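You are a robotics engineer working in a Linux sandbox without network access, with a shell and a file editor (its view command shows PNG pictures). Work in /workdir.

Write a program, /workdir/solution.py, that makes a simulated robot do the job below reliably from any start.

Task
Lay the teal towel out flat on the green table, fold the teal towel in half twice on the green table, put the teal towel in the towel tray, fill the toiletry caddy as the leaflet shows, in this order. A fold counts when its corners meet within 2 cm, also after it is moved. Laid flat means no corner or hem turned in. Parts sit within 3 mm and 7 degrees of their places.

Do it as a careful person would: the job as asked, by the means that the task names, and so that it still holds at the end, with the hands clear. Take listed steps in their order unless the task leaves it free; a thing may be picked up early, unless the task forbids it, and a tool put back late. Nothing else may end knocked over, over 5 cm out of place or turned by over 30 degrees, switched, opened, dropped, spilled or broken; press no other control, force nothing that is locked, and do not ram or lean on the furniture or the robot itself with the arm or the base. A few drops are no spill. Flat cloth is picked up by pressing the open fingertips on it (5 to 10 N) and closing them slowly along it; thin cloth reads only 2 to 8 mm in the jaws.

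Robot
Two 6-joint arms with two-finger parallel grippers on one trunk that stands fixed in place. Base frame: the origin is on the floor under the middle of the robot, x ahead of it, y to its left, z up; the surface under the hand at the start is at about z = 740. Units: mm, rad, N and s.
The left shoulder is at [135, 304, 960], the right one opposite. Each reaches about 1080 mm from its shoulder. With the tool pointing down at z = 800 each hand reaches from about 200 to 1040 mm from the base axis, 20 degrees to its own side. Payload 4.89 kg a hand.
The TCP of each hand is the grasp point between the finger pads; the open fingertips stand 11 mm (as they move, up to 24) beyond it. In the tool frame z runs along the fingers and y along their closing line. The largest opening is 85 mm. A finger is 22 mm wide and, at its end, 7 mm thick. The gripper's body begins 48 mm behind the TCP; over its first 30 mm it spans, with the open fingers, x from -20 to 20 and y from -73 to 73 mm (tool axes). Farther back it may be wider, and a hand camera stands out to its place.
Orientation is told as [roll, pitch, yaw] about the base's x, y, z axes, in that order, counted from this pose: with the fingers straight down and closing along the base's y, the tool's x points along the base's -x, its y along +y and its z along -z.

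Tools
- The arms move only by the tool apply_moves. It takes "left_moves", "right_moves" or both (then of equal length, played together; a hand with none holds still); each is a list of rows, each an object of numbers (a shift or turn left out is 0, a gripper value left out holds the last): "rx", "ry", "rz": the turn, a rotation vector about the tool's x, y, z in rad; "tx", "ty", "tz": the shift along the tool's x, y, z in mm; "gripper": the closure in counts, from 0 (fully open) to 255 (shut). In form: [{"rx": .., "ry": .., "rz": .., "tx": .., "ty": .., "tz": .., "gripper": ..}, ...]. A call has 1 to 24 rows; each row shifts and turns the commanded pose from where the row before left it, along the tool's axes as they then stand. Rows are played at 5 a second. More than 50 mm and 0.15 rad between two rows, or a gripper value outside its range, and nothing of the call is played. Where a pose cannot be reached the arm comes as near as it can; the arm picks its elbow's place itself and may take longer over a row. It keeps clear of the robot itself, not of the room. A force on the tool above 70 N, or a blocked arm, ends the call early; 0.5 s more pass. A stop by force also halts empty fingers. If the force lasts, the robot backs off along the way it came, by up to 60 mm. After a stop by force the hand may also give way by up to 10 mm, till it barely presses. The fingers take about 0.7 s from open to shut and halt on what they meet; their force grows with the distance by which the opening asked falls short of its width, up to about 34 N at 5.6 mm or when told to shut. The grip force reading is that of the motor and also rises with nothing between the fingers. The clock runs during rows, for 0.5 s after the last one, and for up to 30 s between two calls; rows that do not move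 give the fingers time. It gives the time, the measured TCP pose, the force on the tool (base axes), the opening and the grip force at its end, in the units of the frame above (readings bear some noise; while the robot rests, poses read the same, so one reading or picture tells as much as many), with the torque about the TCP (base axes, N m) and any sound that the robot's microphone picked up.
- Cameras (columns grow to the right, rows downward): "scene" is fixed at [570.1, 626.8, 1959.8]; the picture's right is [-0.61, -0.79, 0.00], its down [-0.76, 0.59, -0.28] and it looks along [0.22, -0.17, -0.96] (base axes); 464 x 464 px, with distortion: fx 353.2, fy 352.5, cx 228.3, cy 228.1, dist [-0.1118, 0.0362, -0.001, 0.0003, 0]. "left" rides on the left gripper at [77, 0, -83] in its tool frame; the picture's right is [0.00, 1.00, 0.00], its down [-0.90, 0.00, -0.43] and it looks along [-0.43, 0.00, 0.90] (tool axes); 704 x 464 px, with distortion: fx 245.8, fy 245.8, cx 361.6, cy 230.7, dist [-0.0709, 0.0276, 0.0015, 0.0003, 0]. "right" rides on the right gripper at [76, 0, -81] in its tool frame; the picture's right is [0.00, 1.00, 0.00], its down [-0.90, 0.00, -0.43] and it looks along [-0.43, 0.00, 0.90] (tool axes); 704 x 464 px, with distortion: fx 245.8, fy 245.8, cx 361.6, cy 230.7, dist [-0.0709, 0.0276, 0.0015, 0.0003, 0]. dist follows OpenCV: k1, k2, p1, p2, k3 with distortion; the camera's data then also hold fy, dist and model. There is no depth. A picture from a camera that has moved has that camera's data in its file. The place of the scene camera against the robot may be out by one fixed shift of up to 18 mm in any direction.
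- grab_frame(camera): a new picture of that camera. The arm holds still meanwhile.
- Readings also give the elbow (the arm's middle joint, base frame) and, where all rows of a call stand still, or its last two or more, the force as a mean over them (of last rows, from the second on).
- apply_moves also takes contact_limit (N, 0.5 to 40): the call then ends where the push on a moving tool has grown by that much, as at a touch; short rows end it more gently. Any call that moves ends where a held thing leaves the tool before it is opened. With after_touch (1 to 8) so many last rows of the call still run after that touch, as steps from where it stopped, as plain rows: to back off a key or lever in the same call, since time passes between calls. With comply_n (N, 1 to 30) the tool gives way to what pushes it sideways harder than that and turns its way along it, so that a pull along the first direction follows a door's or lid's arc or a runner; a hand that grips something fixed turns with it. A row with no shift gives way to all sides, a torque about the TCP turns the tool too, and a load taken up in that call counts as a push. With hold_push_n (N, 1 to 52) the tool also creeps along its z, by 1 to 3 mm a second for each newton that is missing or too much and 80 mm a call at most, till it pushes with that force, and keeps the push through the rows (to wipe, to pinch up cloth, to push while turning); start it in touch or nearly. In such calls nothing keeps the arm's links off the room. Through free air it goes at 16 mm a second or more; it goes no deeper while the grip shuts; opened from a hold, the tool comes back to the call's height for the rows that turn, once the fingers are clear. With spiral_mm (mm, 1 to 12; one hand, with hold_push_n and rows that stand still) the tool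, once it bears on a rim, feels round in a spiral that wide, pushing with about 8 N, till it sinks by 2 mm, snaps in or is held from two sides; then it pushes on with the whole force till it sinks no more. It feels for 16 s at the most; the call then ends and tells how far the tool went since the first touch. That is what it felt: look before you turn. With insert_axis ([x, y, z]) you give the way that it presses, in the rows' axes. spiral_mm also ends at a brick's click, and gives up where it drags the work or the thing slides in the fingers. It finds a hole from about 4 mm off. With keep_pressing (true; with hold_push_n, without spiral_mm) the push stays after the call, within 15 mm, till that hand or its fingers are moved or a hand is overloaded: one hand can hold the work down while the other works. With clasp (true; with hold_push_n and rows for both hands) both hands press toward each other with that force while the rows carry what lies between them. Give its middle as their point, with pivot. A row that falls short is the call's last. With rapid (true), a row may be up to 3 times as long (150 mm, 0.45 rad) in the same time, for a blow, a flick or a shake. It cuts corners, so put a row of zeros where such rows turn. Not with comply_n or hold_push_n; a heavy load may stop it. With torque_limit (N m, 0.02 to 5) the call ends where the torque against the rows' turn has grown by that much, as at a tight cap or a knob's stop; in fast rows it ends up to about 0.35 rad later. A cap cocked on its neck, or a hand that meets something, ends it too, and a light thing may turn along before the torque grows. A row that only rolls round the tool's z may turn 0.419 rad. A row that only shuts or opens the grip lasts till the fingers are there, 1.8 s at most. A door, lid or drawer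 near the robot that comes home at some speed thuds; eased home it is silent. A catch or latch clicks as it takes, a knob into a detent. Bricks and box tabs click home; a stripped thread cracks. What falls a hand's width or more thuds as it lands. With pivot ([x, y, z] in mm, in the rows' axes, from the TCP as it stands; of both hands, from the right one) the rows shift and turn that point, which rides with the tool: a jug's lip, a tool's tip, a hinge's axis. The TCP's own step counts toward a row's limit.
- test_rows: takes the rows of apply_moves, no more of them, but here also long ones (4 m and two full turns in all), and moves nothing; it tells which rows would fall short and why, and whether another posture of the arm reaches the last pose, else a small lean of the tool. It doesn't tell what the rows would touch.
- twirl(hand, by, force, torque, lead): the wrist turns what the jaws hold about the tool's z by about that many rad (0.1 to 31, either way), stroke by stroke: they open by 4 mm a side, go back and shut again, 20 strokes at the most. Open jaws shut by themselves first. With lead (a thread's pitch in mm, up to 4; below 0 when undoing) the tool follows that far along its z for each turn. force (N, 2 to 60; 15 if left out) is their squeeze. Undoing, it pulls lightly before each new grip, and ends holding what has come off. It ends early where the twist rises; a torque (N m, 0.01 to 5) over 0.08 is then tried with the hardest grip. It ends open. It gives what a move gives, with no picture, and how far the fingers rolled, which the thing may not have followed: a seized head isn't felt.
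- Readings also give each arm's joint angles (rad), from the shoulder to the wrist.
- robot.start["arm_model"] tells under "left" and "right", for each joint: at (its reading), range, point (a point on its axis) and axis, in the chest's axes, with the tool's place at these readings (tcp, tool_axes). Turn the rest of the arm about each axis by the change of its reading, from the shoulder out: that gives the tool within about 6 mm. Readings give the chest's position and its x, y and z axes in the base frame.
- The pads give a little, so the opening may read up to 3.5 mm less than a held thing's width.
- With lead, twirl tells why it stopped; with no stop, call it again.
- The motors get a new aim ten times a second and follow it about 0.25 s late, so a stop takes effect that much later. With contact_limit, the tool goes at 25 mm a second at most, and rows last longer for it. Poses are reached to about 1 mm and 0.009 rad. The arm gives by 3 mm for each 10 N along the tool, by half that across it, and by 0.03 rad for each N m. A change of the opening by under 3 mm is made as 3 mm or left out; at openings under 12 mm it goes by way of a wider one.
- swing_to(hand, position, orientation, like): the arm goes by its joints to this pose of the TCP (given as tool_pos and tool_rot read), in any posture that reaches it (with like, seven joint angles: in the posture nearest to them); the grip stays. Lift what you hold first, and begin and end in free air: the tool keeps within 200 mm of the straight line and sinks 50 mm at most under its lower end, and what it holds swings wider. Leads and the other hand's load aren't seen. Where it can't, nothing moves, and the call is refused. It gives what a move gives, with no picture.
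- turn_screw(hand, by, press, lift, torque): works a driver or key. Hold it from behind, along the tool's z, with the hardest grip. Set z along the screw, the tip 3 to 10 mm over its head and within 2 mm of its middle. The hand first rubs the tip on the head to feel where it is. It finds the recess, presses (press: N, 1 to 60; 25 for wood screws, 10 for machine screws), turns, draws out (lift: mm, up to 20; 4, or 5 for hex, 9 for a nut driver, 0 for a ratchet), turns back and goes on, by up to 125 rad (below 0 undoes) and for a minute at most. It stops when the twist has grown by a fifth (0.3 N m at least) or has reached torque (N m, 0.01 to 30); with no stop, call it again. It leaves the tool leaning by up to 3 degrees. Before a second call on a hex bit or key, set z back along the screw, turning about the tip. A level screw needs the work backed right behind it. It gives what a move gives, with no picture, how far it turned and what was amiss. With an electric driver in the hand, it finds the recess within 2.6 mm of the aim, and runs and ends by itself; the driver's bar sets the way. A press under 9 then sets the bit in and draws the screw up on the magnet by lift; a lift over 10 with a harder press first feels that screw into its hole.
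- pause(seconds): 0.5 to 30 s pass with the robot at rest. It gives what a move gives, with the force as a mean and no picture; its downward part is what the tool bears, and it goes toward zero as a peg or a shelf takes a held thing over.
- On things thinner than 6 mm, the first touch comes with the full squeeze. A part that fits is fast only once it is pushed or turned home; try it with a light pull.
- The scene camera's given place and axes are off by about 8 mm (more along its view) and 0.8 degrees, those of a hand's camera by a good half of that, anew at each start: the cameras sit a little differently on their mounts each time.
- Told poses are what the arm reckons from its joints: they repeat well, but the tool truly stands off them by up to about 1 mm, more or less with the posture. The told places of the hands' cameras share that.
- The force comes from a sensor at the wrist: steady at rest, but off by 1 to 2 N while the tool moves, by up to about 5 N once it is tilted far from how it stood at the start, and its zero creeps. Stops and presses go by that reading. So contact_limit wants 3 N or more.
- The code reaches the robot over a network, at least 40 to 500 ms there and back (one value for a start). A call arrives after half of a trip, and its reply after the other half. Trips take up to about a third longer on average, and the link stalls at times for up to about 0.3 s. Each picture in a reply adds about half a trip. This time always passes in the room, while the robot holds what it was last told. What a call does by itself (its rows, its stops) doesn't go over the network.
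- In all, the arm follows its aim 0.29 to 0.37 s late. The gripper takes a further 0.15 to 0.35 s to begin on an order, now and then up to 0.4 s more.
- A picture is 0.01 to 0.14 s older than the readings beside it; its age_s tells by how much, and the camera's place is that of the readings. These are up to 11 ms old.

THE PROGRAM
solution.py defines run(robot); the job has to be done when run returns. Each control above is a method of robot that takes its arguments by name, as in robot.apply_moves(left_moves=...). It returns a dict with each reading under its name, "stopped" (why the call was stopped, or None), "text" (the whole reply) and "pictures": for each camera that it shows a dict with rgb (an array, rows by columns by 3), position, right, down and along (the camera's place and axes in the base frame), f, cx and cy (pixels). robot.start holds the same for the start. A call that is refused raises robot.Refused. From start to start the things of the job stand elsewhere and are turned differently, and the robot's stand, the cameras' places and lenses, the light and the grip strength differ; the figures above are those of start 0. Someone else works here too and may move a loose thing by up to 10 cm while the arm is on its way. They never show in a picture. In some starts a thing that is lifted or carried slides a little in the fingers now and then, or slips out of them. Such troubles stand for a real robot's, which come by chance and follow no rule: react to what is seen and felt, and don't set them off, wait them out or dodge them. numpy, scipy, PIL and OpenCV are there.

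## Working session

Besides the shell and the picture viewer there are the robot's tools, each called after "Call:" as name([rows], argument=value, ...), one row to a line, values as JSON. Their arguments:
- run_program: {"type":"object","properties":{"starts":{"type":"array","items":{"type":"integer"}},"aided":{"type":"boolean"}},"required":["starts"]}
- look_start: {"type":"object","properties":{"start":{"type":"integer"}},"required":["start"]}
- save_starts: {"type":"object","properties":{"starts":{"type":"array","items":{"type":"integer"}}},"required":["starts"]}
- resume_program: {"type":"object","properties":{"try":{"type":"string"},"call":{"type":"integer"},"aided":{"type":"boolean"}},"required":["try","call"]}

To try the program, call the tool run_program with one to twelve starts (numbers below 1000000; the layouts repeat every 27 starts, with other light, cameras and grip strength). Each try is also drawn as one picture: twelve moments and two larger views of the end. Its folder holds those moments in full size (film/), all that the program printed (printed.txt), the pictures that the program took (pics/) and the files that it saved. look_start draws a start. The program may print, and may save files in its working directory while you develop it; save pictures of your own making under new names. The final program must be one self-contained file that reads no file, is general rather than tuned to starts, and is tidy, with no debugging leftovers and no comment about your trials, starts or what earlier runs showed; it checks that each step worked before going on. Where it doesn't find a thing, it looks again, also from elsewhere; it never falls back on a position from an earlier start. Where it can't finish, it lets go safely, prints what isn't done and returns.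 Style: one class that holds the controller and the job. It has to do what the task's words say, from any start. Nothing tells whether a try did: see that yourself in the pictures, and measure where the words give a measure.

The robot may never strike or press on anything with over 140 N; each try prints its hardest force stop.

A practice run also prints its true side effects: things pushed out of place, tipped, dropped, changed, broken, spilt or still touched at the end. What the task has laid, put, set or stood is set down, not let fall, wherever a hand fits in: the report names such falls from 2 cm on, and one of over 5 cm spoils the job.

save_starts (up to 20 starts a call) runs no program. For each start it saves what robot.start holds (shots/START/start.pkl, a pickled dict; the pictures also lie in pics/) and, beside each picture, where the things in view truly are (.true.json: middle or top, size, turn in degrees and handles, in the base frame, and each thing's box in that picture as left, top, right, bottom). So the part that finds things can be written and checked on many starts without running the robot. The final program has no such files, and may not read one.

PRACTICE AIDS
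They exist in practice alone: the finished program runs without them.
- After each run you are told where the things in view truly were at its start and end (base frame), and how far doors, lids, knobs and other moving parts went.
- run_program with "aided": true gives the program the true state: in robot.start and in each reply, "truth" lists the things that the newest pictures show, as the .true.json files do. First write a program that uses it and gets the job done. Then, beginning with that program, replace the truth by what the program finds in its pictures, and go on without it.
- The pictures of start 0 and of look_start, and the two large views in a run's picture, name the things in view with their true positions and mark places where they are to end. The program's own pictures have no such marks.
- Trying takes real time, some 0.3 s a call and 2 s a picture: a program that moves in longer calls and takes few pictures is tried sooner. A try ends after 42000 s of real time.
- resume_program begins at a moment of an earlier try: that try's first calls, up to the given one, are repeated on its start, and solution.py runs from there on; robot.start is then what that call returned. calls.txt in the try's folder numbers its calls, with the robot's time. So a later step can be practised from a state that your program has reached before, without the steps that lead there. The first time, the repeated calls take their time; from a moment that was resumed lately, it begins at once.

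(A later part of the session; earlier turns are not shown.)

```bash
cd /workdir; cat src/40_caddy.py; cat dev/build.sh dev/tail1.py dev/r1.py
```

```text
    # ------------------------------------------------------------ finding toiletries

    def find_part(self, views, part, centre, half):
        """A loose part's top as x, y, z, yaw and whether it lies on its side; None if it is not in the views."""
        pitch = 2.0 if half > 60 else 1.0
        cells = grid(centre, half, pitch)
        free = (self.on_table(cells)[..., 1] > 0) & (self.on_table(cells)[..., 1] < 520)
        for other in self.seated:
            free &= norm(cells - self.place_of(other)) > other.top[0] / 2 + 8
        if part.colour in ('brown', 'terracotta', 'orange', 'white'):
            free &= outside(turned(cells - self.caddy[:2], -self.caddy[3]), CADDY_SIZE) > 0
        shapes = [(self.table_z + base + part.height, part.top, False) for base in (BOARD_HEIGHT, 0)]
        if part in BOTTLES:
            shapes.append((self.table_z + BOTTLE_WIDTH / 2 + 3, (BOTTLE_BODY, BOTTLE_WIDTH), True))
        best = .15, None
        for top, size, lying in shapes:
            score, yaws = match(self.part_area(views, part, raised(cells, top), lying), size, pitch)
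            score *= free
            for _ in range(2):
                cell = np.unravel_index(score.argmax(), score.shape)
                if score[cell] < best[0]:
                    break
                fitted, agreement = fit_outline(views, flat_model(*outline(size)), np.r_[cells[cell], top, yaws[cell]],
                                                (4, 4, 4, .1), (pitch + .7, 1.5, 1), far_side=not lying)
                if agreement > .5 and score[cell] * agreement > best[0]:
                    best = score[cell] * agreement, (fitted, lying)
                score[norm(cells - cells[cell]) < 25] = 0
        return best[1]

    @staticmethod
    def part_area(views, part, points, lying):
        """How much a level grid of points looks like the top of a part."""
        pitch = points[0, 1, 0] - points[0, 0, 0]
        if part in BOTTLES and not lying:
            shoulder = cv2.GaussianBlur(share(views, [part.colour], points - 20 * UP), (0, 0), 10 / pitch)
            return share(views, ['white'], points) * np.minimum(5 * shoulder, 1)
        area = share(views, [part.colour], points)
        if lying or part.colour == 'terracotta':
            area = cv2.morphologyEx(area, cv2.MORPH_CLOSE, cv2.getStructuringElement(cv2.MORPH_ELLIPSE, (int(36 / pitch) | 1,) * 2))
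        return area

    def place_of(self, part):
        return self.caddy[:2] + turned(part.place, self.caddy[3])

    def survey(self, spread=1.0):
        """Look over the board from three sides and note where the loose parts are."""
        self.rise()
        views = [self.look_at(self.world(self.board + np.multiply(offset, spread)), 320, turn)
                 for offset, turn in (((0, -70), -1.2), ((0, 0), .3), ((-70, 0), 1.9))]
        self.track_caddy(views)
        self.last_seen = {}
        for part in PARTS:
            found = part not in self.seated and self.find_part(views, part, self.world(self.board)[:2], 330)
            if found:
                self.last_seen[part] = found

    def rise(self, height=150):
        climb = self.table_z + height - self.pose('left')[0][2]
        if climb > 0:
            self.shift(['left'], climb * UP, rest=0)

    def circle(self, xy, z, turns, opening=None):
        """Pictures with the upright tool over one point, at several turns of the wrist."""
        views = []
        for turn in turns:
            azimuth = posture('left', raised(xy, z), TOOL_DOWN)[1]
            self.go(raised(xy, z), attitude(azimuth + turn), opening=opening, rest=2)
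            views.append(self.look())
        return views

    def inspect(self, part):
        """Find a part and look at it from all round; gives its pose, whether it lies, and the views."""
        for attempt in range(5):
            if part not in self.last_seen:
                self.survey(1 + attempt * .4)
            if part not in self.last_seen:
                continue
            pose, _ = self.last_seen.pop(part)
            self.rise()
            turns = np.array([-2.1, 0, 2.1]) * np.copysign(1, -posture('left', *self.pose('left'))[2])
            views = self.circle(pose[:2], self.table_z + 150, turns, opening=85)
            found = self.find_part(views, part, pose[:2], 50)
            if found:
                self.last_seen[part] = found
                if norm(found[0][:2] - pose[:2]) < 15:
                    return (*found, views)
        raise RuntimeError(f'the {part.name} was not found')

    # ------------------------------------------------------------ handling toiletries

    def finger_room(self, part, pose, yaw):
        """The least gap between the opened fingers and other things, for a grip at this yaw."""
        fingers = np.array([(x, y * (part.top[0] / 2 + 16)) for x in (-11, 0, 11) for y in (-1, 1)])
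        fingers = pose[:2] + turned(fingers, yaw)
        gaps = [outside(turned(fingers - at[:2], -at[3]), (77, 30) if lying else other.foot or other.top).min()
                for other, (at, lying) in self.last_seen.items() if other is not part and at[2] > pose[2] - part.hold - 3]
        if self.caddy[2] > pose[2] - part.hold - 3:
            gaps.append(outside(turned(fingers - self.caddy[:2], -self.caddy[3]), CADDY_SIZE).min())
        return min(gaps + [12])

    def choose_yaws(self, part, pose, facing):
        """The tool's yaw for taking a part, and its yaw against the caddy for setting it down."""
        plans = []
        for pick in (pose[3] + np.array([PI / 2, -PI / 2]) if len(part.top) == 2 else np.arange(0, 2 * PI, PI / 12)):
            if facing is not None:
                puts = [pick - facing - PI / 2]
            else:
                puts = [PI / 2, -PI / 2] + [PI / 2 - .3, PI / 2 + .3] * (len(part.top) == 1)
            for put in puts:
                if self.can_turn_to(pose[:2], pick) and self.can_turn_to(self.place_of(part), self.caddy[3] + put):
                    swing = abs(wrap(self.caddy[3] + put - pick))
                    plans.append((self.finger_room(part, pose, pick) - abs(wrap(put - PI / 2)) - .2 * swing, pick, put))
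        return max(plans)[1:]

    def settle(self, point, axes, drop):
        """Bring the point that lies a drop below the TCP to a place, as nearly as the arm can."""
        self.go(point - drop * axes[:, 2], axes, step=20, rest=2)
        for _ in range(2):
            position, now = self.pose('left')
            miss = point - position - drop * now[:, 2]
            if norm(miss[:2]) < .25:
                break
            self.go(point - drop * axes[:, 2], axes, rest=2)

    def take(self, part, pose, yaw):
        """Grip a standing part by its top; False if it has moved meanwhile or is not held."""
        width, axes = part.top[0], attitude(yaw)
        drop = fingertip(width)
        self.go(raised(pose[:2], self.pose('left')[0][2]), axes, opening=min(width + 16, 85), rest=0)
        self.settle(pose[:3] + 14 * UP, axes, drop)
        again, agreement = fit_outline([self.look()], flat_model(*outline(part.top)), pose, (4, 4, .1, .1), (2, 1.2), far_side=True)
        if agreement < .4 or norm(again[:2] - pose[:2]) > 2:
            return False
        if not self.shift(['left'], -(14 + part.hold) * UP, step=5, contact_limit=6):
            return False
        self.set_fingers(['left'], width - 5)
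        return self.holds(width)

    def holds(self, width):
        return width - 4 < self.opening('left') < width + 3 and self.reading['left_gripper_force'] > 5

    def seat(self, part, axes, drop):
        """Lower a held part into its place; True if it went all the way."""
        floor = self.caddy[2] - POCKET_DEPTH + part.seat
        mouth = floor + (POCKET_DEPTH if part.foot else 10)
        self.settle(raised(self.place_of(part), mouth + 4), axes, drop)
        self.shift(['left'], (floor - mouth - 6) * UP, step=2, contact_limit=4)
        short = self.pose('left')[0][2] - drop - floor
        if short > 3 and part.name != 'soap':
            self.play({'left': [{}] * 3}, hold_push_n=8, spiral_mm=4)
            short = self.pose('left')[0][2] - drop - floor
        return short < (3 if part.name != 'soap' else 8)

    def put_in(self, part):
        """One try at moving a part to its place in the caddy."""
        pose, lying, views = self.inspect(part)
        if lying:
            return self.stand_up(part, pose, views)
        pick, put = self.choose_yaws(part, pose, self.label_facing(part, pose, views))
        if not self.take(part, pose, pick):
            self.set_fingers(['left'], min(part.top[0] + 16, 85))
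            del self.last_seen[part]
            return
        drop = self.pose('left')[0][2] - pose[2] + part.height
        height = self.table_z + 108 + drop
        self.go(raised(pose[:2], height), attitude(pick), step=25, rest=0)
        self.go(raised(self.place_of(part), height), attitude(self.caddy[3] + put), step=30, rest=2)
        self.track_caddy([self.look()])
        done = self.holds(part.top[0]) and self.seat(part, attitude(self.caddy[3] + put), drop)
        self.set_fingers(['left'], part.top[0] + 8)
        self.shift(['left'], 20 * UP, step=8, rest=0)
        del self.last_seen[part]
        if done:
            self.seated.add(part)

    def label_facing(self, part, pose, views):
        return None

    def stand_up(self, part, pose, views):
        pass
#!/bin/bash
cd /workdir; cat src/[0-8]*.py dev/tail1.py dev/$1.py > solution.py; python3 -m py_compile solution.py


# ======================= dev harness
np.set_printoptions(precision=1,suppress=True,linewidth=200)
NAMES=dict(zip([p.name for p in PARTS],['shampoo bottle','conditioner bottle','shower gel bottle','body lotion bottle','lip balm tin','cotton bud pot','soap dish','pot lid','lavender soap']))
class Spy:
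    def __init__(s,r): s.r=r; s.start=r.start; s.truth={t['name']:t for t in r.start.get('truth') or []}; s.Refused=r.Refused; s.n=0; s.pics=0; s.time=0
    def __getattr__(s,name):
        def call(**kw):
            r=getattr(s.r,name)(**kw); s.n+=1; s.time=r.get('time',s.time)
            for t in r.get('truth') or []: s.truth[t['name']]=t
            if 'left_tool_pos' in r:
                extra=[l for l in r['text'].split('chest axes')[-1].split('\n')[1:] if l and 'changed by as much' not in l]
                if extra or r['stopped']: print('    #%d'%s.n,str(r['stopped'])[:70],'|',' | '.join(extra)[:260])
            return r
        return call
_fit=fit_outline; LASTFIT=[None]
def fit_outline(*a,**k):
    r=_fit(*a,**k); LASTFIT[0]=r; return r
class Dev(Housekeeper):
    def T(s,n): return s.robot.truth.get(NAMES.get(n,n))
    def say(s,*a): print('#%d t%d'%(s.robot.n,s.robot.time),*a)
    def inspect(s,part):
        r=super().inspect(part); t=s.T(part.name)
        s.say('inspect',part.name,r[0],'lying' if r[1] else '', (np.r_[r[0][:2]-t['centre'][:2],r[0][2]-t['foot_top_z'][1]],t['yaw'],t['tilt']) if t else ''); return r
    def take(s,part,pose,yaw):
        r=super().take(part,pose,yaw); s.say(' take',r,'check',LASTFIT[0][0][:2]-pose[:2],'%.2f'%LASTFIT[0][1],'at',s.pose('left')[0]-pose[:3],'open',s.opening('left'),s.reading['left_gripper_force']); return r
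    def settle(s,point,axes,drop):
        n=s.robot.n; super().settle(point,axes,drop); p,R=s.pose('left'); s.say('  settle',s.robot.n-n,point-p-drop*R[:,2])
    def track_caddy(s,views):
        old=s.caddy.copy(); r=super().track_caddy(views); s.say('  caddy',r,'%.2f'%LASTFIT[0][1],(s.caddy-old)*[1,1,1,57.3]); return r
    def seat(s,part,axes,drop):
        r=super().seat(part,axes,drop); p,R=s.pose('left')
        s.say(' seat',r,'foot over caddy top %.1f'%(p[2]-drop-s.caddy[2]),'xy',(p+drop*R[:,2])[:2]-s.place_of(part),'F',s.reading['left_force'],'open',s.opening('left')); return r
    def report(s):
        c=s.T('toiletry caddy')
        if not c: return
        a=math.radians(c['yaw']); print('caddy',c['centre'],c['yaw'],c['tilt'])
        for p in PARTS:
            t=s.T(p.name); print('  %-15s'%p.name,turned(np.subtract(t['centre'][:2],c['centre'][:2]),-a)-p.place,t['foot_top_z'],'yaw',wrap(t['yaw']-c['yaw'],360),'tilt',t['tilt'])
def run(robot):
    k=Dev(Spy(robot)); v=k.find_table(); k.board=k.table_patch(v,-1); k.say('table',k.origin,math.degrees(k.heading),k.board)
    k.calibrate(k.board); k.say('cal',k.caddy*[1,1,1,57.3],k.mount['left']*[1,1,1,57.3,57.3,57.3],LASTFIT[0][1])
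    p=k.world((-560,150),60); k.go(p+[0,0,100],attitude(0))
    if robot.start['left_tool_pos'][0]%2<1:
      for w in (85,58,44,23,0):
        k.go(p*[1,1,0]+[0,0,k.table_z+fingertip(w)+6],attitude(0),opening=w,rest=4); f0=k.reading['left_force'][2]
        k.shift(['left'],-10*UP,step=1,contact_limit=4); f=k.reading['left_force'][2]-f0
        k.say('tip',w,k.opening('left'),'%.1f'%(k.pose('left')[0][2]+.3*f-k.table_z),'F %.1f'%f); k.shift(['left'],20*UP)
    k.survey(); k.say({p.name:v[0] for p,v in k.last_seen.items()})
    for part in PARTS:
        for _ in range(2):
            if part not in k.seated: k.put_in(part)
    k.rise(200); k.look_at(k.caddy[:3],220,0.3); k.report()
```

```bash
cd /workdir; cat dev/base.py dev/e5.py dev/e13.py
```

```text
import math, time, pickle, json
import numpy as np, cv2
from scipy.spatial.transform import Rotation as Rot
DOWN = np.diag([-1.0, 1.0, -1.0]); UP=np.array([0,0,1.0])
def wrap(a): return (a+math.pi)%(2*math.pi)-math.pi
def unit(a): return np.array([math.cos(a),math.sin(a)])
def attitude(yaw, lean=(0,0)):
    return (Rot.from_rotvec([lean[1],-lean[0],0])*Rot.from_rotvec([0,0,yaw])).as_matrix()@DOWN
BASES={'left':np.array([60.,420.,960.]),'right':np.array([60.,-420.,960.])}
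def posture(h,p,R):
    """stretch (max 817), arm azimuth, wrist turn, height of wrist 1"""
    W=np.array(p,float)-242*R[:,2]-BASES[h]; rin=math.sqrt(max(W[0]**2+W[1]**2-134**2,1))
    a=math.atan2(W[1],W[0])+(1 if h=='left' else -1)*math.atan2(134,rin)
    e=np.r_[unit(a),0]; n=np.array([-e[1],e[0],0]); ax=np.cross(R[:,2],n); ax/=np.linalg.norm(ax)
    w=math.atan2(np.cross(ax,-R[:,0])@-R[:,2],-ax@R[:,0])
    return math.hypot(rin-100*ax@e, W[2]-100*ax[2]), a, w, 960+W[2]-100*ax[2]
def split(h,p,R):
    z=R[:,2]; s=np.hypot(z[0],z[1]); lean=z[:2]*(math.atan2(s,-z[2])/s) if s>1e-9 else np.zeros(2)
    M=attitude(0,lean)@DOWN; M=M.T@R@DOWN; yaw=math.atan2(M[1,0],M[0,0]); _,a,w,_=posture(h,p,R)
    return np.r_[p,a+w+wrap(yaw-a-w),lean]
def azim(h,p): return math.atan2(p[1]-BASES[h][1],p[0]-BASES[h][0])
class Base:
    verbose=False
    def __init__(s, robot):
        s.robot = robot; s.last = robot.start; s.n=0; s.truth={}
        p,r=s.pic('scene')
        s.C=np.array(s.truth['green table']['top'][:2]); s.U=np.array([1,1])/2**.5; s.V=np.array([1,-1])/2**.5
    def pose(s,h): return np.array(s.last[h+'_tool_pos'],float), Rot.from_euler('xyz',s.last[h+'_tool_rot']).as_matrix()@DOWN
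    def go(s, step=48.0, turn=0.145, grip=None, hold=2, **kw):
        paths = {h: kw.pop(h) for h in ('left','right') if h in kw}
        for h in paths:
            if isinstance(paths[h], tuple): paths[h]=[paths[h]]
        n = len(next(iter(paths.values())))
        rows = {h: [] for h in paths}; cur = {h: s.pose(h) for h in paths}
        for i in range(n):
            ends={}; k=1
            for h in paths:
                p,R=paths[h][i]; R=cur[h][1] if R is None else R; p=np.array(p,float)
                a,b=split(h,*cur[h]),split(h,p,R); ends[h]=a,b; d=b-a
                k=max(k,math.ceil(np.linalg.norm(d[:3])/step),math.ceil(np.linalg.norm(d[3:])/turn))
            for h,(a,b) in ends.items():
                for j in range(1,k+1):
                    q=a+(b-a)*j/k; p,R=q[:3],attitude(q[3],q[4:]); p0,R0=cur[h]
                    row=dict(zip(('tx','ty','tz','rx','ry','rz'),map(float,np.r_[R0.T@(p-p0),Rot.from_matrix(R0.T@R).as_rotvec()])))
                    if grip is not None: row['gripper']=int(grip)
                    rows[h].append(row); cur[h]=p,R
        for h in paths: rows[h]+= [{} for _ in range(hold)]
        N=len(next(iter(rows.values())))
        for a in range(0,N,24):
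            s.call('apply_moves', **{h+'_moves': rows[h][a:a+24] for h in paths}, **kw)
            if s.last['stopped']: break
        for h in paths:
            e=s.pose(h)[0]-cur[h][0]
            if np.linalg.norm(e)>4 and 'contact_limit' not in kw: print('   off',h,e.round(1),'posture',np.round(posture(h,*cur[h]),2).tolist(),s.last['text'][:200].replace('\n',' | '))
        return s.last
    def call(s,name,**kw):
        t=time.time(); r=getattr(s.robot,name)(**kw); s.n+=1
        if 'left_tool_pos' in r:
            s.last=r; extra=r['text'].split('chest axes')[-1].split('\n')[1:]
            if extra and 'changed by as much' not in extra[0]: print('  #%d'%s.n,'stopped=',r['stopped'] is not None,' | '.join(extra)[:300])
        for t_ in r.get('truth') or []: s.truth[t_['name']]=t_
        if s.verbose: print(f'#{s.n}',name,'t',r.get('time'),'real %.1f'%(time.time()-t))
        return r
    def pic(s,c):
        r=s.call('grab_frame',camera=c); return r['pictures'][c], r
    def show(s,h):
        r=s.last; print('  ',h,s.T(s.pose(h)[0]).round(),'F',r[h+'_force'],'open',r[h+'_opening'],'gf',r[h+'_gripper_force'])
    def W(s,u,v,z): return np.r_[s.C+u*s.U+v*s.V,z]
    def T(s,p): return np.array([(p[:2]-s.C)@s.U,(p[:2]-s.C)@s.V,p[2]])
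    @property
    def K(s): return np.array(s.truth['teal towel']['own_corners'])
    def uv(s,i): return s.T(s.K[i])[:2]
    def tell(s,tag=''):
        t=s.truth['teal towel']; K=s.K
        print('#%d'%s.n,tag,' '.join('(%d,%d,%d)'%tuple(s.T(k).round()) for k in K),'open',t['lies_open'],'top',t['top_z'],'sides',[int(np.linalg.norm(K[i]-K[(i+1)%4])) for i in range(4)])
    def look(s,c='left',tag=''):
        p,r=s.pic(c); s.tell(tag); return p
    def az(s,h,u,v): return azim(h,s.W(u,v,0))
    def tip(s,h,u,v,z,yaw,lim=810,tmin=0,toward=None):
        tip=s.W(u,v,z); toward=azim(h,tip) if toward is None else toward
        for t in np.arange(tmin,1.25,0.02):
            R=attitude(yaw,t*unit(toward)); p=tip-23*R[:,2]
            if posture(h,p,R)[0]<lim: break
        return p,R
    def top(s,h,u,v,z,side=1,off=0.35,tmin=0):
        """camera on top, closing axis level"""
        hd=s.az(h,u,v)+side*off
        return s.tip(h,u,v,z,hd+math.pi,tmin=tmin,toward=hd)
    def over(s,u=-40,v=-200,h=360,tag=''):
        p,R=s.pose('left'); yaw=split('left',p,R)[3]; a=s.az('left',u,v)
        c=s.W(u,v,740+h); R=attitude(yaw,-0.3*unit(yaw)); 
        p=c-R@np.array([77,0,-83])
        for k in range(30):
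            if posture('left',p,R)[0]<810: break
            p[:2]-=10*unit(a)
        s.go(left=(p,R)); return s.look('left',tag)
    def pinch(s,poses,opening=35,n=6,force=7,above=90):
        g=int(round((85-opening)/85*255))
        at=lambda z:{h:(p+[0,0,z+11*np.hypot(*R[:2,2])],R) for h,(p,R) in poses.items()}
        if above: s.go(**at(above),grip=g,hold=0)
        s.go(**at(12),step=30,grip=g,hold=1)
        for h in poses: s.go(**{h:at(-6)[h]},step=4,contact_limit=4,hold=0)
        s.call('apply_moves',**{h+'_moves':[{'gripper':int(x)} for x in list(np.linspace(g,210,n-1))+[255]]+[{},{},{}] for h in poses},hold_push_n=force)
        for h in poses: s.show(h)
    def fingers(s,hs,opening,**kw): s.call('apply_moves',**{h+'_moves':[{'gripper':int((85-opening)/85*255)}] for h in hs},**kw)
    def release(s,hs,opening=30,up=60):
        s.fingers(hs,opening); s.go(**{h:(s.pose(h)[0]+[0,0,up],None) for h in hs},step=25,hold=0)
    def both(s,path,**kw): return s.go(**{h:[p[h] for p in path] for h in path[0]},**kw)
    def Rt(s,u,v,z,t=0): return s.top('right',u,v,z,off=0.05,tmin=t)
    def Lv(s,u,v,z,cam=0.0):
        """left hand, camera toward table azimuth cam (0: +u, pi/2: +v)"""
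        return s.tip('left',u,v,z,math.pi/4-cam+math.pi)
    def zlay(s,ul,ur,v0,length,d,layers,bl,br,il,ir,off_l,off_r,zend):
        ell=length-d
        both=lambda v,z,t=0.0:dict(left=s.Lv(ul,v,741+z),right=s.Rt(ur,v,741+z,t))
        s.both([both(v0-5,ell+25,0.5)],step=35,hold=4); s.tell('hang'); s.show('left')
        sm=length/2-15
        s.both([both(v0+10,ell,0.5),both(v0+40,ell-25,0.5),both(v0+sm+15,ell-sm+5,0.4)],step=25,hold=0); s.tell('half')
        yc=sm+15; b_=ell-sm+5
        def arc(ph,a): return yc-a*math.sin(ph), zend+(b_-zend)*math.cos(ph)
        s.both([both(v0+y,z,0.3) for y,z in (arc(p,yc-d) for p in (0.25,0.5,0.75))],step=25); s.look('left','arc'); s.look('right')
        tl,tr=s.uv(bl)+off_l,s.uv(br)+off_r
        path=[]
        for k,ph in enumerate((0.95,1.15,1.3,1.45,math.pi/2)):
            y,z=arc(ph,yc-d); f=min(1,(k+1)/3)
            ql=np.array([ul,v0+y])+f*(tl-[ul,v0+d]); qr=np.array([ur,v0+y])+f*(tr-[ur,v0+d])
            path.append(dict(left=s.Lv(*ql,741+z),right=s.Rt(*qr,741+z)))
        s.both(path,step=15); s.tell('down'); s.show('left'); s.show('right'); s.look('left')
        s.fingers(['left','right'],45); s.tell('open')
        s.go(**{h:(s.pose(h)[0]+[0,0,90],None) for h in ('left','right')},step=25,hold=0); s.tell('up')
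        print('ERR left',(s.uv(il)-s.uv(bl)).round(),'right',(s.uv(ir)-s.uv(br)).round())
def run(robot):
    b=Base(robot); b.tell()
    yl=split('left',*b.pose('left'))[3]
    b.go(left=b.tip('left',-70,-260,1260,yl),step=20,hold=5); b.tell()
    u,v,z=b.T(b.K[0])
    R=lambda u,v,z,t=0:b.top('right',u,v,z,off=0.05,tmin=t)
    b.go(right=R(u-50,v+7,z+30,1.15),grip=60); b.look('right')
    b.go(right=R(u+22,v-3,z+8,1.15),step=20); b.look('right')
    b.fingers(['right'],0); b.show('right'); b.look('right','grasped')
    ur,ul=-150,115
    def both(v,z,t=0): return dict(left=b.tip('left',ul,v,z,yl),right=R(ur,v,z,t))
    b.both([dict(left=b.tip('left',20,-230,1230,yl),right=R(-140,-230,1080,1.0)),both(-150,1190,0.9),both(-80,1190,0.8)],step=30,hold=4)
    b.show('left'); b.show('right'); b.look('scene','hang')
    b.both([both(-80,1150,.8),both(-120,1090,.6),both(-400,810,0.4),both(-470,790,.4)],step=30)
    b.look('scene','down')
    b.release(['left','right'],up=100)
    b.go(right=R(-420,-200,1060,0.5),left=b.tip('left',50,-300,950,yl))
    b.over(u=0,v=-250,tag='laid')
    i,j=sorted([1,2],key=lambda i:b.uv(i)[0]); (u0,v0),(u1,v1)=b.uv(i),b.uv(j)
    L=lambda u,v,z,t=0:b.top('left',u,v,z,off=-0.1,tmin=t)
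    b.pinch({'right':R(u0+13,v0-13,741),'left':L(u1-13,v1-13,741)})
    b.look('left','pinched')
    def both(v,z,t=0): return dict(left=L(ul+7,v,z),right=R(ur,v,z,t))
    b.both([both(-120,820),both(-300,1050),both(-450,1100),both(-450,1000)],step=35,hold=3)
    b.look('scene','hang2')
    b.both([both(-400,900),both(-250,800),both(20,770),both(30,746)],step=30); b.tell('down')
    b.release(['left','right'],up=100)
    b.go(right=R(-420,-200,1060,0.5),left=L(50,-100,950))
    b.over(u=0,v=-170,tag='laid2')
def project(pic,P):
    d=np.asarray(P,float)-pic['position']; z=d@pic['along']; x=d@pic['right']/z; y=d@pic['down']/z
    k1,k2,p1,p2,k3=pic['dist']; r2=x*x+y*y; g=1+k1*r2+k2*r2*r2+k3*r2**3
    xd=x*g+2*p1*x*y+p2*(r2+2*x*x); yd=y*g+p1*(r2+2*y*y)+2*p2*x*y
    out=np.stack([pic['cx']+pic['f']*xd,pic['cy']+pic['fy']*yd],-1); out[(z<=1)|(r2>4)]=-1e4; return out
def span(b,pic,u,z0,z1):
    im=cv2.GaussianBlur(pic['rgb'].astype(np.float32),(0,0),0.8)+4; t=np.log(im[...,2]/im[...,0]); v=np.arange(-430,50,0.5); out=[]
    for z,k in ((z0,0),(z1,-1)):
        q=project(pic,np.array([b.W(u,x,z) for x in v])).astype(np.float32)
        m=cv2.remap(t,q[None,:,0],q[None,:,1],cv2.INTER_LINEAR)[0]>0.42
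        out.append(v[m][k] if m.any() else np.nan)
    return out

def Rq(b,u,v,z,back=0.0,t=0):
    hd=b.az('right',u,v)+0.08
    return b.tip('right',u,v,z,hd+math.pi+back,tmin=t,toward=hd,lim=813)
def Lq(b,u,v,z,back=0.0,t=0): return b.tip('left',u,v,z,math.pi/4+math.pi+back,tmin=t,toward=math.pi/4+back-math.pi/2)
def lay(b,ur,w,v0,ell,S,lt,zend,bottom,zs):
    pair=lambda l,r,z:dict(left=Lq(b,*l,741+z),right=Rq(b,*r,741+z,0,.2))
    both=lambda v,z:pair((ur+w,v),(ur,v),z)
    b.both([both(v0-10,ell),both(v0+40,ell-30),both(v0+25+S,lt)],step=25,hold=2); b.tell('half')
    tl,tr=bottom()
    at=lambda x,z:pair(tl+[0,S-x],tr+[0,S-x],z)
    k=(zend-24)
    b.both([at(-15,lt-10+k/2),at(.35*lt,.88*lt+k/2),at(.68*lt,.63*lt+k*.7),at(.865*lt,.3*lt+zend*.55),at(.96*lt,zend)],step=20)
    l=b.look('left','arc'); r=b.pic('right')[0]
    print('   span L',span(b,l,tl[0]+8,*zs),'R',span(b,r,tr[0]-4,*zs))
    b.show('left'); b.show('right')
    b.fingers(['left','right'],45); b.tell('open')
    b.go(**{h:(b.pose(h)[0]+[0,0,90],None) for h in ('left','right')},step=25,hold=0); b.tell('up')
def fold1(b):
    sr=b.uv(0)+[16,10]; sl=b.uv(3)+[-16,10]
    b.pinch({'right':Rq(b,*sr,741),'left':Lq(b,*sl,741)},opening=35); b.tell('pinched')
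    ur=-183; w=np.linalg.norm(sl-sr)-1; d=33; ell=410-d; S=199; v0=-265
    both=lambda v,z:dict(left=Lq(b,ur+w,v,741+z),right=Rq(b,ur,v,741+z,0,.3))
    b.both([dict(right=Rq(b,*(sr+[0,30]),820),left=Lq(b,*(sl+[0,30]),820)),both(v0+20,ell-70),both(v0-30,ell+25)],step=35,hold=4); b.tell('hang')
    lay(b,ur,w,v0,ell,S,S-d+3,24,lambda:(b.uv(2)+[-16,0],b.uv(1)+[14,0]),(745,752))
    print('ERR left',(b.uv(3)-b.uv(2)).round(),'right',(b.uv(0)-b.uv(1)).round())
def fold2(b):
    k=(b.uv(0)+b.uv(1))/2; sl=k+[12,17]; sr=k+[12,172]
    b.go(left=Lq(b,*sl,920,math.pi/2,.22),right=Rq(b,*sr,920,math.pi/2-.1,.22),hold=0)
    b.pinch({'left':Lq(b,*sl,748,math.pi/2,.22),'right':Rq(b,*sr,750,math.pi/2-.1,.22)},opening=40,above=0)
    b.look('right','pinched'); b.pic('left'); print(split('right',*b.pose('right')))
    if min(b.last['left_opening'],b.last['right_opening'])<5: return False
    w=np.linalg.norm(sl-sr)-2; ur=-150; v0=-310; d=33; ell=295-d; S=145
    def turned(f,r,z,t=.3):
        a=f*math.pi/2; l=r+w*np.array([math.sin(a),-math.cos(a)])
        return dict(left=Lq(b,*l,741+z,math.pi/2-a,.22*(1-f)),right=Rq(b,*r,741+z,(math.pi/2-.1)*(1-f),t))
    b.both([turned(0,sr+[30,0],70)],step=20); b.show('left'); b.show('right'); b.tell('lifted')
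    b.both([turned(.1,np.array([-110,-150]),200),turned(.4,np.array([-110,-230]),ell+35),turned(1,np.array([ur,v0-30]),ell+35)],step=30,hold=4); b.look('scene','hang'); b.show('left'); b.show('right')
    def bottom():
        k=(b.uv(2)+b.uv(3))/2; return k+[-17,0],k+[-17-w,0]
    lay(b,ur,w,v0,ell,S,S-d,36,bottom,(750,758))
    return True
def run(robot):
    b=Base(robot); b.tell()
    fold1(b)
    b.go(right=b.Rt(-300,-100,950,0.2))
    b.over(u=-40,v=-160,h=280,tag='fold1')
    if not fold2(b): return
    b.go(right=b.Rt(-300,-100,950,0.2))
    b.over(u=-60,v=-260,h=220,tag='fold2')
```

```bash
cd /workdir; cat dev/e14.py dev/e16.py dev/e17.py dev/e18.py dev/vis.py dev/mont.py; ls runs; ls shots; ls runs/022*
```

```text
def project(pic,P):
    d=np.asarray(P,float)-pic['position']; z=d@pic['along']; x=d@pic['right']/z; y=d@pic['down']/z
    k1,k2,p1,p2,k3=pic['dist']; r2=x*x+y*y; g=1+k1*r2+k2*r2*r2+k3*r2**3
    xd=x*g+2*p1*x*y+p2*(r2+2*x*x); yd=y*g+p1*(r2+2*y*y)+2*p2*x*y
    out=np.stack([pic['cx']+pic['f']*xd,pic['cy']+pic['fy']*yd],-1); out[(z<=1)|(r2>4)]=-1e4; return out
def span(b,pic,u,z0,z1):
    im=cv2.GaussianBlur(pic['rgb'].astype(np.float32),(0,0),0.8)+4; t=np.log(im[...,2]/im[...,0]); v=np.arange(-430,50,0.5); out=[]
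    for z,k in ((z0,0),(z1,-1)):
        q=project(pic,np.array([b.W(u,x,z) for x in v])).astype(np.float32)
        m=cv2.remap(t,q[None,:,0],q[None,:,1],cv2.INTER_LINEAR)[0]>0.42
        out.append(v[m][k] if m.any() else np.nan)
    return out

def Rq(b,u,v,z,back=0.0,t=0):
    hd=b.az('right',u,v)+0.08
    return b.tip('right',u,v,z,hd+math.pi+back,tmin=t,toward=hd,lim=813)
def Lq(b,u,v,z,back=0.0,t=0): return b.tip('left',u,v,z,math.pi/4+math.pi+back,tmin=t,toward=math.pi/4+back-math.pi/2)
def lay(b,ur,w,v0,ell,S,lt,zend,bottom,zs,drag=0):
    pair=lambda l,r,z:dict(left=Lq(b,*l,741+z),right=Rq(b,*r,741+z,0,.2))
    both=lambda v,z:pair((ur+w,v),(ur,v),z)
    b.both([both(v0-10-drag,ell+5),both(v0+40,ell-30)],step=25,hold=2); b.tell('touch')
    b.both([both(v0+25+S,lt)],step=25,hold=2); b.look('left','half'); b.pic('right')
    tl,tr=bottom()
    at=lambda x,z:pair(tl+[0,S-x],tr+[0,S-x],z)
    k=(zend-24)
    b.both([at(-15,lt-10+k/2),at(.35*lt,.88*lt+k/2),at(.68*lt,.63*lt+k*.7)],step=20); b.look('left','mid'); b.pic('right')
    b.both([at(.865*lt,.3*lt+zend*.55),at(.96*lt,zend)],step=20)
    l=b.look('left','arc'); r=b.pic('right')[0]
    print('   span L',span(b,l,tl[0]+8,*zs),'R',span(b,r,tr[0]-4,*zs))
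    b.show('left'); b.show('right')
    b.fingers(['left','right'],45); b.tell('open')
    b.go(**{h:(b.pose(h)[0]+[0,0,90],None) for h in ('left','right')},step=25,hold=0); b.tell('up')
def fold1(b):
    sr=b.uv(0)+[16,10]; sl=b.uv(3)+[-16,10]
    b.pinch({'right':Rq(b,*sr,741),'left':Lq(b,*sl,741)},opening=35); b.tell('pinched')
    ur=-183; w=np.linalg.norm(sl-sr)-1; d=33; ell=410-d; S=196; v0=-265
    both=lambda v,z:dict(left=Lq(b,ur+w,v,741+z),right=Rq(b,ur,v,741+z,0,.3))
    b.both([dict(right=Rq(b,*(sr+[0,30]),820),left=Lq(b,*(sl+[0,30]),820)),both(v0+20,ell-70),both(v0-30,ell+25)],step=35,hold=4); b.tell('hang')
    lay(b,ur,w,v0,ell,S,S-d+6,24,lambda:(b.uv(2)+[-16+6,0],b.uv(1)+[14+6,0]),(745,752))
    print('ERR left',(b.uv(3)-b.uv(2)).round(),'right',(b.uv(0)-b.uv(1)).round())
def fold2(b):
    k=(b.uv(0)+b.uv(1))/2; sl=k+[12,17]; sr=k+[12,172]
    b.go(left=Lq(b,*sl,920,math.pi/2,.22),right=Rq(b,*sr,920,math.pi/2-.1,.22),hold=0)
    b.pinch({'left':Lq(b,*sl,748,math.pi/2,.22),'right':Rq(b,*sr,750,math.pi/2-.1,.22)},opening=40,above=0)
    b.look('right','pinched'); b.pic('left'); print(split('right',*b.pose('right')))
    if min(b.last['left_opening'],b.last['right_opening'])<5: return False
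    w=np.linalg.norm(sl-sr)-2; ur=-150; v0=-310; d=33; ell=270; S=145
    def turned(f,r,z,t=.3):
        a=f*math.pi/2; l=r+w*np.array([math.sin(a),-math.cos(a)])
        return dict(left=Lq(b,*l,741+z,math.pi/2-a,.22*(1-f)),right=Rq(b,*r,741+z,(math.pi/2-.1)*(1-f),t))
    b.both([turned(0,sr+[30,0],70)],step=20); b.show('left'); b.show('right'); b.tell('lifted')
    b.both([turned(.1,np.array([-110,-150]),200),turned(.4,np.array([-110,-230]),ell+35),turned(1,np.array([ur,v0-110]),ell+25)],step=30,hold=4); b.look('scene','hang'); b.show('left'); b.show('right')
    def bottom():
        k=(b.uv(2)+b.uv(3))/2; return k+[-17,0],k+[-17-w,0]
    lay(b,ur,w,v0,ell,S,S-d,36,bottom,(750,758),80)
    return True
def run(robot):
    b=Base(robot); b.tell()
    fold1(b)
    b.go(right=b.Rt(-300,-100,950,0.2))
    b.over(u=-40,v=-160,h=280,tag='fold1')
    if not fold2(b): return
    b.go(right=b.Rt(-300,-100,950,0.2))
    b.over(u=-60,v=-260,h=220,tag='fold2')

    k=np.mean([b.uv(i) for i in range(4)],0); c=k+[-95,55]; dv=-455-k[1]
    b.go(left=Lq(b,*c,820),grip=150,hold=0); b.go(left=Lq(b,*c,772),step=25,hold=1)
    b.go(left=Lq(b,*c,740),step=4,contact_limit=3.5,hold=0); b.show('left')
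    b.go(left=(b.pose('left')[0]+np.r_[dv*b.V,0],None),step=12,hold_push_n=3); b.show('left'); b.tell('slid')
    b.go(left=(b.pose('left')[0]+[0,0,70],None),step=25,hold=0)
    b.over(u=-60,v=-400,h=220,tag='overhang')
def project(pic,P):
    d=np.asarray(P,float)-pic['position']; z=d@pic['along']; x=d@pic['right']/z; y=d@pic['down']/z
    k1,k2,p1,p2,k3=pic['dist']; r2=x*x+y*y; g=1+k1*r2+k2*r2*r2+k3*r2**3
    xd=x*g+2*p1*x*y+p2*(r2+2*x*x); yd=y*g+p1*(r2+2*y*y)+2*p2*x*y
    out=np.stack([pic['cx']+pic['f']*xd,pic['cy']+pic['fy']*yd],-1); out[(z<=1)|(r2>4)]=-1e4; return out
def span(b,pic,u,z0,z1):
    im=cv2.GaussianBlur(pic['rgb'].astype(np.float32),(0,0),0.8)+4; t=np.log(im[...,2]/im[...,0]); v=np.arange(-430,50,0.5); out=[]
    for z,k in ((z0,0),(z1,-1)):
        q=project(pic,np.array([b.W(u,x,z) for x in v])).astype(np.float32)
        m=cv2.remap(t,q[None,:,0],q[None,:,1],cv2.INTER_LINEAR)[0]>0.42
        out.append(v[m][k] if m.any() else np.nan)
    return out

def Rq(b,u,v,z,back=0.0,t=0):
    hd=b.az('right',u,v)+0.08
    return b.tip('right',u,v,z,hd+math.pi+back,tmin=t,toward=hd,lim=813)
def Lq(b,u,v,z,back=0.0,t=0): return b.tip('left',u,v,z,math.pi/4+math.pi+back,tmin=t,toward=math.pi/4+back-math.pi/2)

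def run(robot):
    b=Base(robot); b.tell()
    w=153; ur=-150; ell=270; S=145; lt=112; zend=36
    pair=lambda l,r,z:dict(left=Lq(b,*l,741+z),right=Rq(b,*r,741+z,0,.2))
    both=lambda v,z:pair((ur+w,v),(ur,v),z)
    b.both([both(-450,ell+25)],hold=3); b.both([both(-450,ell-50),both(-370,ell-60),both(-300,ell-80),both(-160,115)],step=22); b.tell('half')
    k=b.uv(2)+[0,4]; tl,tr=k+[-17,0],k+[-17-w,0]
    at=lambda x,z:pair(tl+[0,S-x],tr+[0,S-x],z); k=12
    b.both([at(-15,lt-10+k/2)],step=20); b.look('left','back'); b.pic('right')
    b.both([at(.35*lt,.88*lt+k/2),at(.68*lt,.63*lt+k*.7),at(.865*lt,.3*lt+zend*.55)],step=20); b.look('left','mid'); b.pic('right')
    b.both([at(.96*lt,zend)],step=20); b.tell('low')
    b.fingers(['left','right'],45); b.tell('open')
    b.go(**{h:(b.pose(h)[0]+[0,0,90],None) for h in ('left','right')},step=25,hold=0); b.tell('up')
    b.go(right=b.top('right',-330,-230,1000,off=0.1,tmin=0.9))
    b.over(u=-60,v=-300,h=220,tag='fold2')
    k=np.mean([b.uv(i) for i in range(4)],0); c=k+[-95,60]; dv=-455-k[1]
    b.go(left=Lq(b,*c,820),grip=150,hold=0); b.go(left=Lq(b,*c,772),step=25,hold=1)
    b.go(left=Lq(b,*c,740),step=4,contact_limit=3.5,hold=0); b.show('left')
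    b.go(left=(b.pose('left')[0]+np.r_[dv*b.V,0],None),step=12,hold_push_n=3); b.show('left'); b.tell('slid')
    b.go(left=(b.pose('left')[0]+[0,0,90],None),step=25,hold=0)
    def H(u,v,z,hd,t):
        a=math.pi/4-hd; R=attitude(a+math.pi/2,t*unit(a)); return b.W(u,v,z)-23*R[:,2],R
    k=np.mean([b.uv(i) for i in range(4)],0); hd=math.radians(120); e=unit(hd); tip=np.array([k[0]-26,-424])
    b.go(left=[H(*(tip-60*e),880,hd,1.1),H(*(tip-75*e),753,hd,1.1)],grip=0); b.look('left','before')
    b.go(left=H(*tip,751,hd,1.1),step=15); b.look('left','at'); b.show('left')
    b.fingers(['left'],0); b.show('left'); b.look('left','clamped')
    b.go(left=[H(*(tip+20*e),830,hd,1.1),H(*(tip+70*e),960,hd,1.1),H(*(tip+70*e),1030,hd,1.1)],step=22,hold=4); b.show('left'); b.look('left','lifted'); b.pic('right')
    t=b.truth['teal towel']; print('hull',[b.T(np.array(p)).round() for p in t['corners']],b.T(np.array(t['centre'])).round())
    tr=b.T(np.array(b.truth['towel tray inside']['top']))[:2]; tau=math.radians(5); print(tr)
    hd=tau+math.radians(30); e=unit(hd); ex,ey=unit(tau),unit(tau+math.pi/2)
    tip=tr-15*ex-10*ey+(-72+31)*ex+(-100+26)*ey; print('tip',tip)
    b.go(left=H(*(tip+100*e),1020,hd,1.1),step=30,hold=4); b.look('left','over tray'); b.pic('right')
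    t=b.truth['teal towel']; print('hull',[b.T(np.array(p)).round() for p in t['corners']],b.T(np.array(t['centre'])).round())
    b.go(left=[H(*(tip+110*e),950,hd,1.1),H(*(tip+75*e),870,hd,1.0)],step=15); b.look('left','half down'); b.pic('right')
    b.go(left=[H(*(tip+30*e),810,hd,.85),H(*tip,778,hd,.7)],step=15); b.look('left','down'); b.show('left')
    b.fingers(['left'],32); b.tell('open')
    b.go(left=[H(*(tip-32*e),792,hd,.7),H(*(tip-60*e),880,hd,.7)],step=12); b.tell('out')
    b.over(u=tr[0]-60,v=tr[1]-60,h=260,tag='tray')
    t=b.truth['teal towel']; print('hull',[b.T(np.array(p)).round() for p in t['corners']],b.T(np.array(t['centre'])).round())
def project(pic,P):
    d=np.asarray(P,float)-pic['position']; z=d@pic['along']; x=d@pic['right']/z; y=d@pic['down']/z
    k1,k2,p1,p2,k3=pic['dist']; r2=x*x+y*y; g=1+k1*r2+k2*r2*r2+k3*r2**3
    xd=x*g+2*p1*x*y+p2*(r2+2*x*x); yd=y*g+p1*(r2+2*y*y)+2*p2*x*y
    out=np.stack([pic['cx']+pic['f']*xd,pic['cy']+pic['fy']*yd],-1); out[(z<=1)|(r2>4)]=-1e4; return out
def span(b,pic,u,z0,z1):
    im=cv2.GaussianBlur(pic['rgb'].astype(np.float32),(0,0),0.8)+4; t=np.log(im[...,2]/im[...,0]); v=np.arange(-430,50,0.5); out=[]
    for z,k in ((z0,0),(z1,-1)):
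        q=project(pic,np.array([b.W(u,x,z) for x in v])).astype(np.float32)
        m=cv2.remap(t,q[None,:,0],q[None,:,1],cv2.INTER_LINEAR)[0]>0.42
        out.append(v[m][k] if m.any() else np.nan)
    return out

def Rq(b,u,v,z,back=0.0,t=0):
    hd=b.az('right',u,v)+0.08
    return b.tip('right',u,v,z,hd+math.pi+back,tmin=t,toward=hd,lim=813)
def Lq(b,u,v,z,back=0.0,t=0): return b.tip('left',u,v,z,math.pi/4+math.pi+back,tmin=t,toward=math.pi/4+back-math.pi/2)

def run(robot):
    b=Base(robot); b.tell()
    def H(u,v,z,hd,t):
        a=math.pi/4-hd; R=attitude(a+math.pi/2,t*unit(a)); return b.W(u,v,z)-23*R[:,2],R
    def hull():
        t=b.truth['teal towel']; print('   hull',[b.T(np.array(p)).round().tolist() for p in t['corners']],b.T(np.array(t['centre'])).round())
    k=np.mean([b.uv(i) for i in range(4)],0); hd=math.radians(90); e=unit(hd); tip=np.array([k[0]-92,-419])
    b.go(left=[H(*(tip-60*e),880,hd,1.1),H(*(tip-75*e),753,hd,1.1)],grip=0)
    b.go(left=H(*tip,751,hd,1.1),step=15)
    b.fingers(['left'],0); b.show('left'); b.look('left','clamped')
    b.go(left=[H(*(tip+15*e),810,hd,1.1),H(*(tip+70*e),900,hd,1.1),H(*(tip+70*e),930,hd,1.1)],step=15,hold=4); b.show('left'); b.look('left','lifted'); b.pic('right'); hull()
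    tr=b.T(np.array(b.truth['towel tray inside']['top']))[:2]; tau=math.radians(5); print(tr)
    hd=tau+math.radians(8); e=unit(hd); ex,ey=unit(tau),unit(tau+math.pi/2)
    tip=tr-12*ex-10*ey+(-72+31)*ex; print('tip',tip)
    b.go(left=H(*(tip+85*e),930,hd,1.1),step=30,hold=4); b.look('left','over tray'); b.pic('right'); hull()
    b.go(left=[H(*(tip+85*e),875,hd,1.1),H(*(tip+55*e),835,hd,1.1)],step=10); b.look('left','half down'); b.pic('right'); hull()
    b.go(left=[H(*(tip+20*e),800,hd,1.05),H(*tip,784,hd,1.0)],step=10); b.look('left','down'); b.show('left'); hull()
    b.fingers(['left'],28); b.tell('open')
    b.go(left=[H(*(tip-45*e),790,hd,1.0),H(*(tip-70*e),880,hd,.8)],step=12); b.tell('out')
    b.over(u=tr[0]-60,v=tr[1]-60,h=260,tag='tray'); hull()
def run(robot):
    b=Base(robot); b.tell()
    def H(u,v,z,hd,t,lim=814):
        a=math.pi/4-hd; R=attitude(a+math.pi/2,t*unit(a)); p=b.W(u,v,z)-23*R[:,2]
        st=posture('left',p,R)
        if st[0]>lim: print('   stretch',round(u),round(v),z,np.round(st,2))
        return p,R
    def hull():
        t=b.truth['teal towel']; print('   hull',[b.T(np.array(p)).round().tolist() for p in t['corners']],b.T(np.array(t['centre'])).round())
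    k=np.mean([b.uv(i) for i in range(4)],0); hd=math.radians(142); e=unit(hd); tip=np.array([k[0]-38,-428])
    b.go(left=[H(*(tip-60*e),880,hd,1.05),H(*(tip-80*e),753,hd,1.05)],grip=0)
    b.go(left=H(*tip,751,hd,1.05),step=15); b.look('left','at')
    b.fingers(['left'],0); b.show('left'); b.look('left','clamped')
    b.go(left=[H(*(tip+15*e),810,hd,1.05),H(*(tip+70*e),900,hd,1.1),H(*(tip+90*e),985,hd,1.2)],step=20,hold=4); b.show('left'); b.look('left','lifted'); b.pic('right'); hull()
    tr=b.T(np.array(b.truth['towel tray inside']['top']))[:2]; tau=math.radians(5); print(tr)
    hd=tau+math.radians(47); e=unit(hd); ex,ey=unit(tau),unit(tau+math.pi/2)
    tip=tr+(-114+16)*ex+(-144+20)*ey+45*e; print('tip',tip)
    h0=tau+math.radians(34)
    b.go(left=H(*(tip+140*e),975,h0,1.25),step=30,hold=4); b.look('left','over tray'); b.pic('right'); hull()
    b.go(left=[H(*(tip+140*e),915,h0,1.25)],step=10); b.look('left','touch'); hull()
    b.go(left=[H(*(tip+85*e),860,hd,1.15)],step=10); b.look('left','half down'); b.pic('right'); hull()
    b.go(left=[H(*(tip+35*e),805,hd,1.05),H(*tip,786,hd,1.0)],step=10); b.look('left','down'); b.show('left'); hull()
    b.fingers(['left'],28); b.tell('open')
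    b.go(left=[H(*(tip-55*e),795,hd,1.0),H(*(tip-70*e),880,hd,.8)],step=12); b.tell('out')
    b.over(u=tr[0]-60,v=tr[1]-60,h=260,tag='tray'); hull()
import numpy as np, cv2, json, pickle
from PIL import Image
def loadpic(png):
    d=json.load(open(png[:-4]+'.json')); d={k:(np.array(v,float) if isinstance(v,list) else v) for k,v in d.items()}
    d['rgb']=np.array(Image.open(png).convert('RGB')); return d
def project(pic,P):
    d=np.asarray(P,float)-pic['position']; z=d@pic['along']; x=d@pic['right']/z; y=d@pic['down']/z
    k1,k2,p1,p2,k3=pic['dist']; r2=x*x+y*y; g=1+k1*r2+k2*r2*r2+k3*r2**3
    xd=x*g+2*p1*x*y+p2*(r2+2*x*x); yd=y*g+p1*(r2+2*y*y)+2*p2*x*y
    out=np.stack([pic['cx']+pic['f']*xd,pic['cy']+pic['fy']*yd],-1); out[(z<=1)|(r2>4)]=-1e4; return out
def ortho(pic,C,u0,u1,v0,v1,res,z=740):
    u,v=np.meshgrid(np.arange(u0,u1,res),np.arange(v1,v0,-res)); s=2**-.5
    P=np.stack([C[0]+(u+v)*s,C[1]+(u-v)*s,np.full(u.shape,z)],-1)[:, ::-1]
    q=project(pic,P).astype(np.float32); return cv2.remap(pic['rgb'],q[...,0],q[...,1],cv2.INTER_CUBIC)
def truth(i):
    T={}
    for c in ['scene','left','right']:
        for t in json.load(open(f'/workdir/shots/{i}/pics/000_{c}.true.json'))['things']: T[t['name']]=t
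    return T
import sys
from PIL import Image
out=sys.argv[1]; cols=int(sys.argv[2]); sc=float(sys.argv[3]); ims=[Image.open(f).convert('RGB') for f in sys.argv[4:]]
from PIL import ImageDraw
ims2=[]
for f,im in zip(sys.argv[4:],ims):
    im=im.resize((int(im.width*sc),int(im.height*sc)),Image.LANCZOS); ImageDraw.Draw(im).text((3,3),f.split('/')[-1],fill=(255,255,0)); ims2.append(im)
ims=ims2
w=max(i.width for i in ims); h=max(i.height for i in ims)
W=Image.new('RGB',(w*cols,h*((len(ims)+cols-1)//cols)))
for i,im in enumerate(ims): W.paste(im,(w*(i%cols),h*(i//cols)))
W.save(out)
002_start2
003_start0
004_start0
005_start0
006_start0
007_start0
008_start0
009_start0
010_start0
011_start0
012_start0
013_start0
014_start0
015_start0
016_start0
017_start0
018_start0
019_start0
020_start0
021_start0
021_start1
021_start12
021_start13
021_start2
021_start3
021_start4
021_start5
021_start6
021_start7
021_start8
021_start9
022_start0
022_start2
022_start3
0
1
10
11
12
13
2
3
4
5
6
7
8
9
runs/022_start0:
calls.txt
film
film.png
pics
printed.txt
solution.py

runs/022_start2:
calls.txt
film
film.png
pics
printed.txt
solution.py

runs/022_start3:
calls.txt
film
film.png
pics
printed.txt
solution.py
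```

```bash
cd /workdir; ls runs/007_start0/pics | grep png | head -50; ls runs/006_start0/pics | grep png | head -30;  cat runs/007_start0/printed.txt | cut -c1-200 | head -50; python3 dev/mont.py /tmp/m.png 4 0.8 shots/{0,1,2,3,5,9,12,13}/pics/000_scene.png
```

```text
037_right.png
038_scene.png
041_right.png
044_right.png
046_right.png
049_scene.png
052_scene.png
058_left.png
066_left.png
069_scene.png
077_left.png
000_left.png
000_right.png
000_scene.png
001_scene.png
021_right.png
024_right.png
026_right.png
029_right.png
031_right.png
034_right.png
036_right.png
#1  (-181,-263,996) (-112,-260,762) (-57,-263,872) (-111,-261,1266) open 0.11 top 1266.0 sides [244, 123, 397, 278]
#2  (-132,-267,993) (-61,-270,761) (-10,-273,873) (-70,-261,1266) open 0.11 top 1266.0 sides [242, 123, 397, 279]
#4  (-138,-252,996) (-72,-259,761) (-21,-272,872) (-70,-261,1266) open 0.11 top 1266.0 sides [244, 123, 397, 278]
#6  (-135,-245,997) (-67,-264,761) (-18,-279,873) (-71,-262,1266) open 0.11 top 1266.0 sides [246, 123, 396, 277]
   right [-131. -266. 1011.] F [-1.2, 0.8, 1.1] open 2.8 gf 33.5
#8 grasped (-141,-263,995) (-73,-281,761) (-18,-287,873) (-70,-261,1266) open 0.1 top 1266.0 sides [244, 124, 397, 280]
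   off left [-2.7 -4.1  1. ] posture [8.05750e+02 2.10000e-01 2.21000e+00 1.37083e+03]
   off right [ 2.4  2.9 -3.7] posture [ 8.06110e+02  5.70000e-01 -2.98000e+00  1.29857e+03]
   left [ 102.  -87. 1211.] F [-11.0, -12.3, 2.7] open 5.3 gf 34.2
   right [-163.  -80. 1202.] F [8.8, 12.1, -1.5] open 2.8 gf 33.8
#10 hang (-170,-79,1197) (-173,-79,818) (115,-54,805) (109,-82,1196) open 0.1 top 1213.0 sides [379, 289, 392, 278]
   off left [ 4.7  7.7 -0.2] posture [6.1162e+02 6.3000e-01 1.7600e+00 1.0550e+03]
   off right [ 4.2 -0.5  3. ] posture [808.35   0.97  -2.98 929.1 ]
#12 down (-167,-458,807) (-177,-104,743) (121,-90,743) (125,-474,795) open 0.94 top 819.0 sides [360, 298, 388, 292]
   off left [1.7 4.9 2.2] posture [6.45090e+02 6.40000e-01 1.78000e+00 1.15584e+03]
   off right [-8.6 -1.  -0.8] posture [ 8.13780e+02  9.60000e-01 -2.99000e+00  1.03251e+03]
#17 laid (-147,-440,652) (-177,-107,743) (120,-90,743) (141,-438,667) open 0.83 top 747.0 sides [346, 297, 356, 288]
   right [-169. -120.  769.] F [-1.3, 0.8, 7.2] open 5.3 gf 5.3
   left [ 107. -102.  768.] F [-1.3, -0.5, 6.8] open 5.3 gf 7.2
#23 pinched (-155,-442,662) (-168,-119,741) (121,-88,746) (141,-436,674) open 0.8 top 754.0 sides [332, 290, 355, 296]
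   off left [-0.6  0.8 -4.9] posture [6.8907e+02 6.1000e-01 2.8600e+00 1.2650e+03]
   off right [ 0.4  0.8 -6. ] posture [ 8.09920e+02  9.40000e-01 -2.99000e+00  1.12403e+03]
#25 hang2 (-159,-460,602) (-151,-448,985) (140,-443,997) (135,-457,605) open 0.07 top 1003.0 sides [383, 290, 392, 294]
#26 down (-169,-360,744) (-155,30,742) (132,43,759) (127,-366,743) open 0.97 top 759.0 sides [390, 287, 409, 295]
   off left [ 0.3  0.8 -4.2] posture [8.14600e+02 1.20000e-01 2.91000e+00 1.06226e+03]
#31 laid2 (-169,-360,744) (-153,50,743) (136,44,746) (127,-366,743) open 0.99 top 748.0 sides [410, 289, 409, 295]
```

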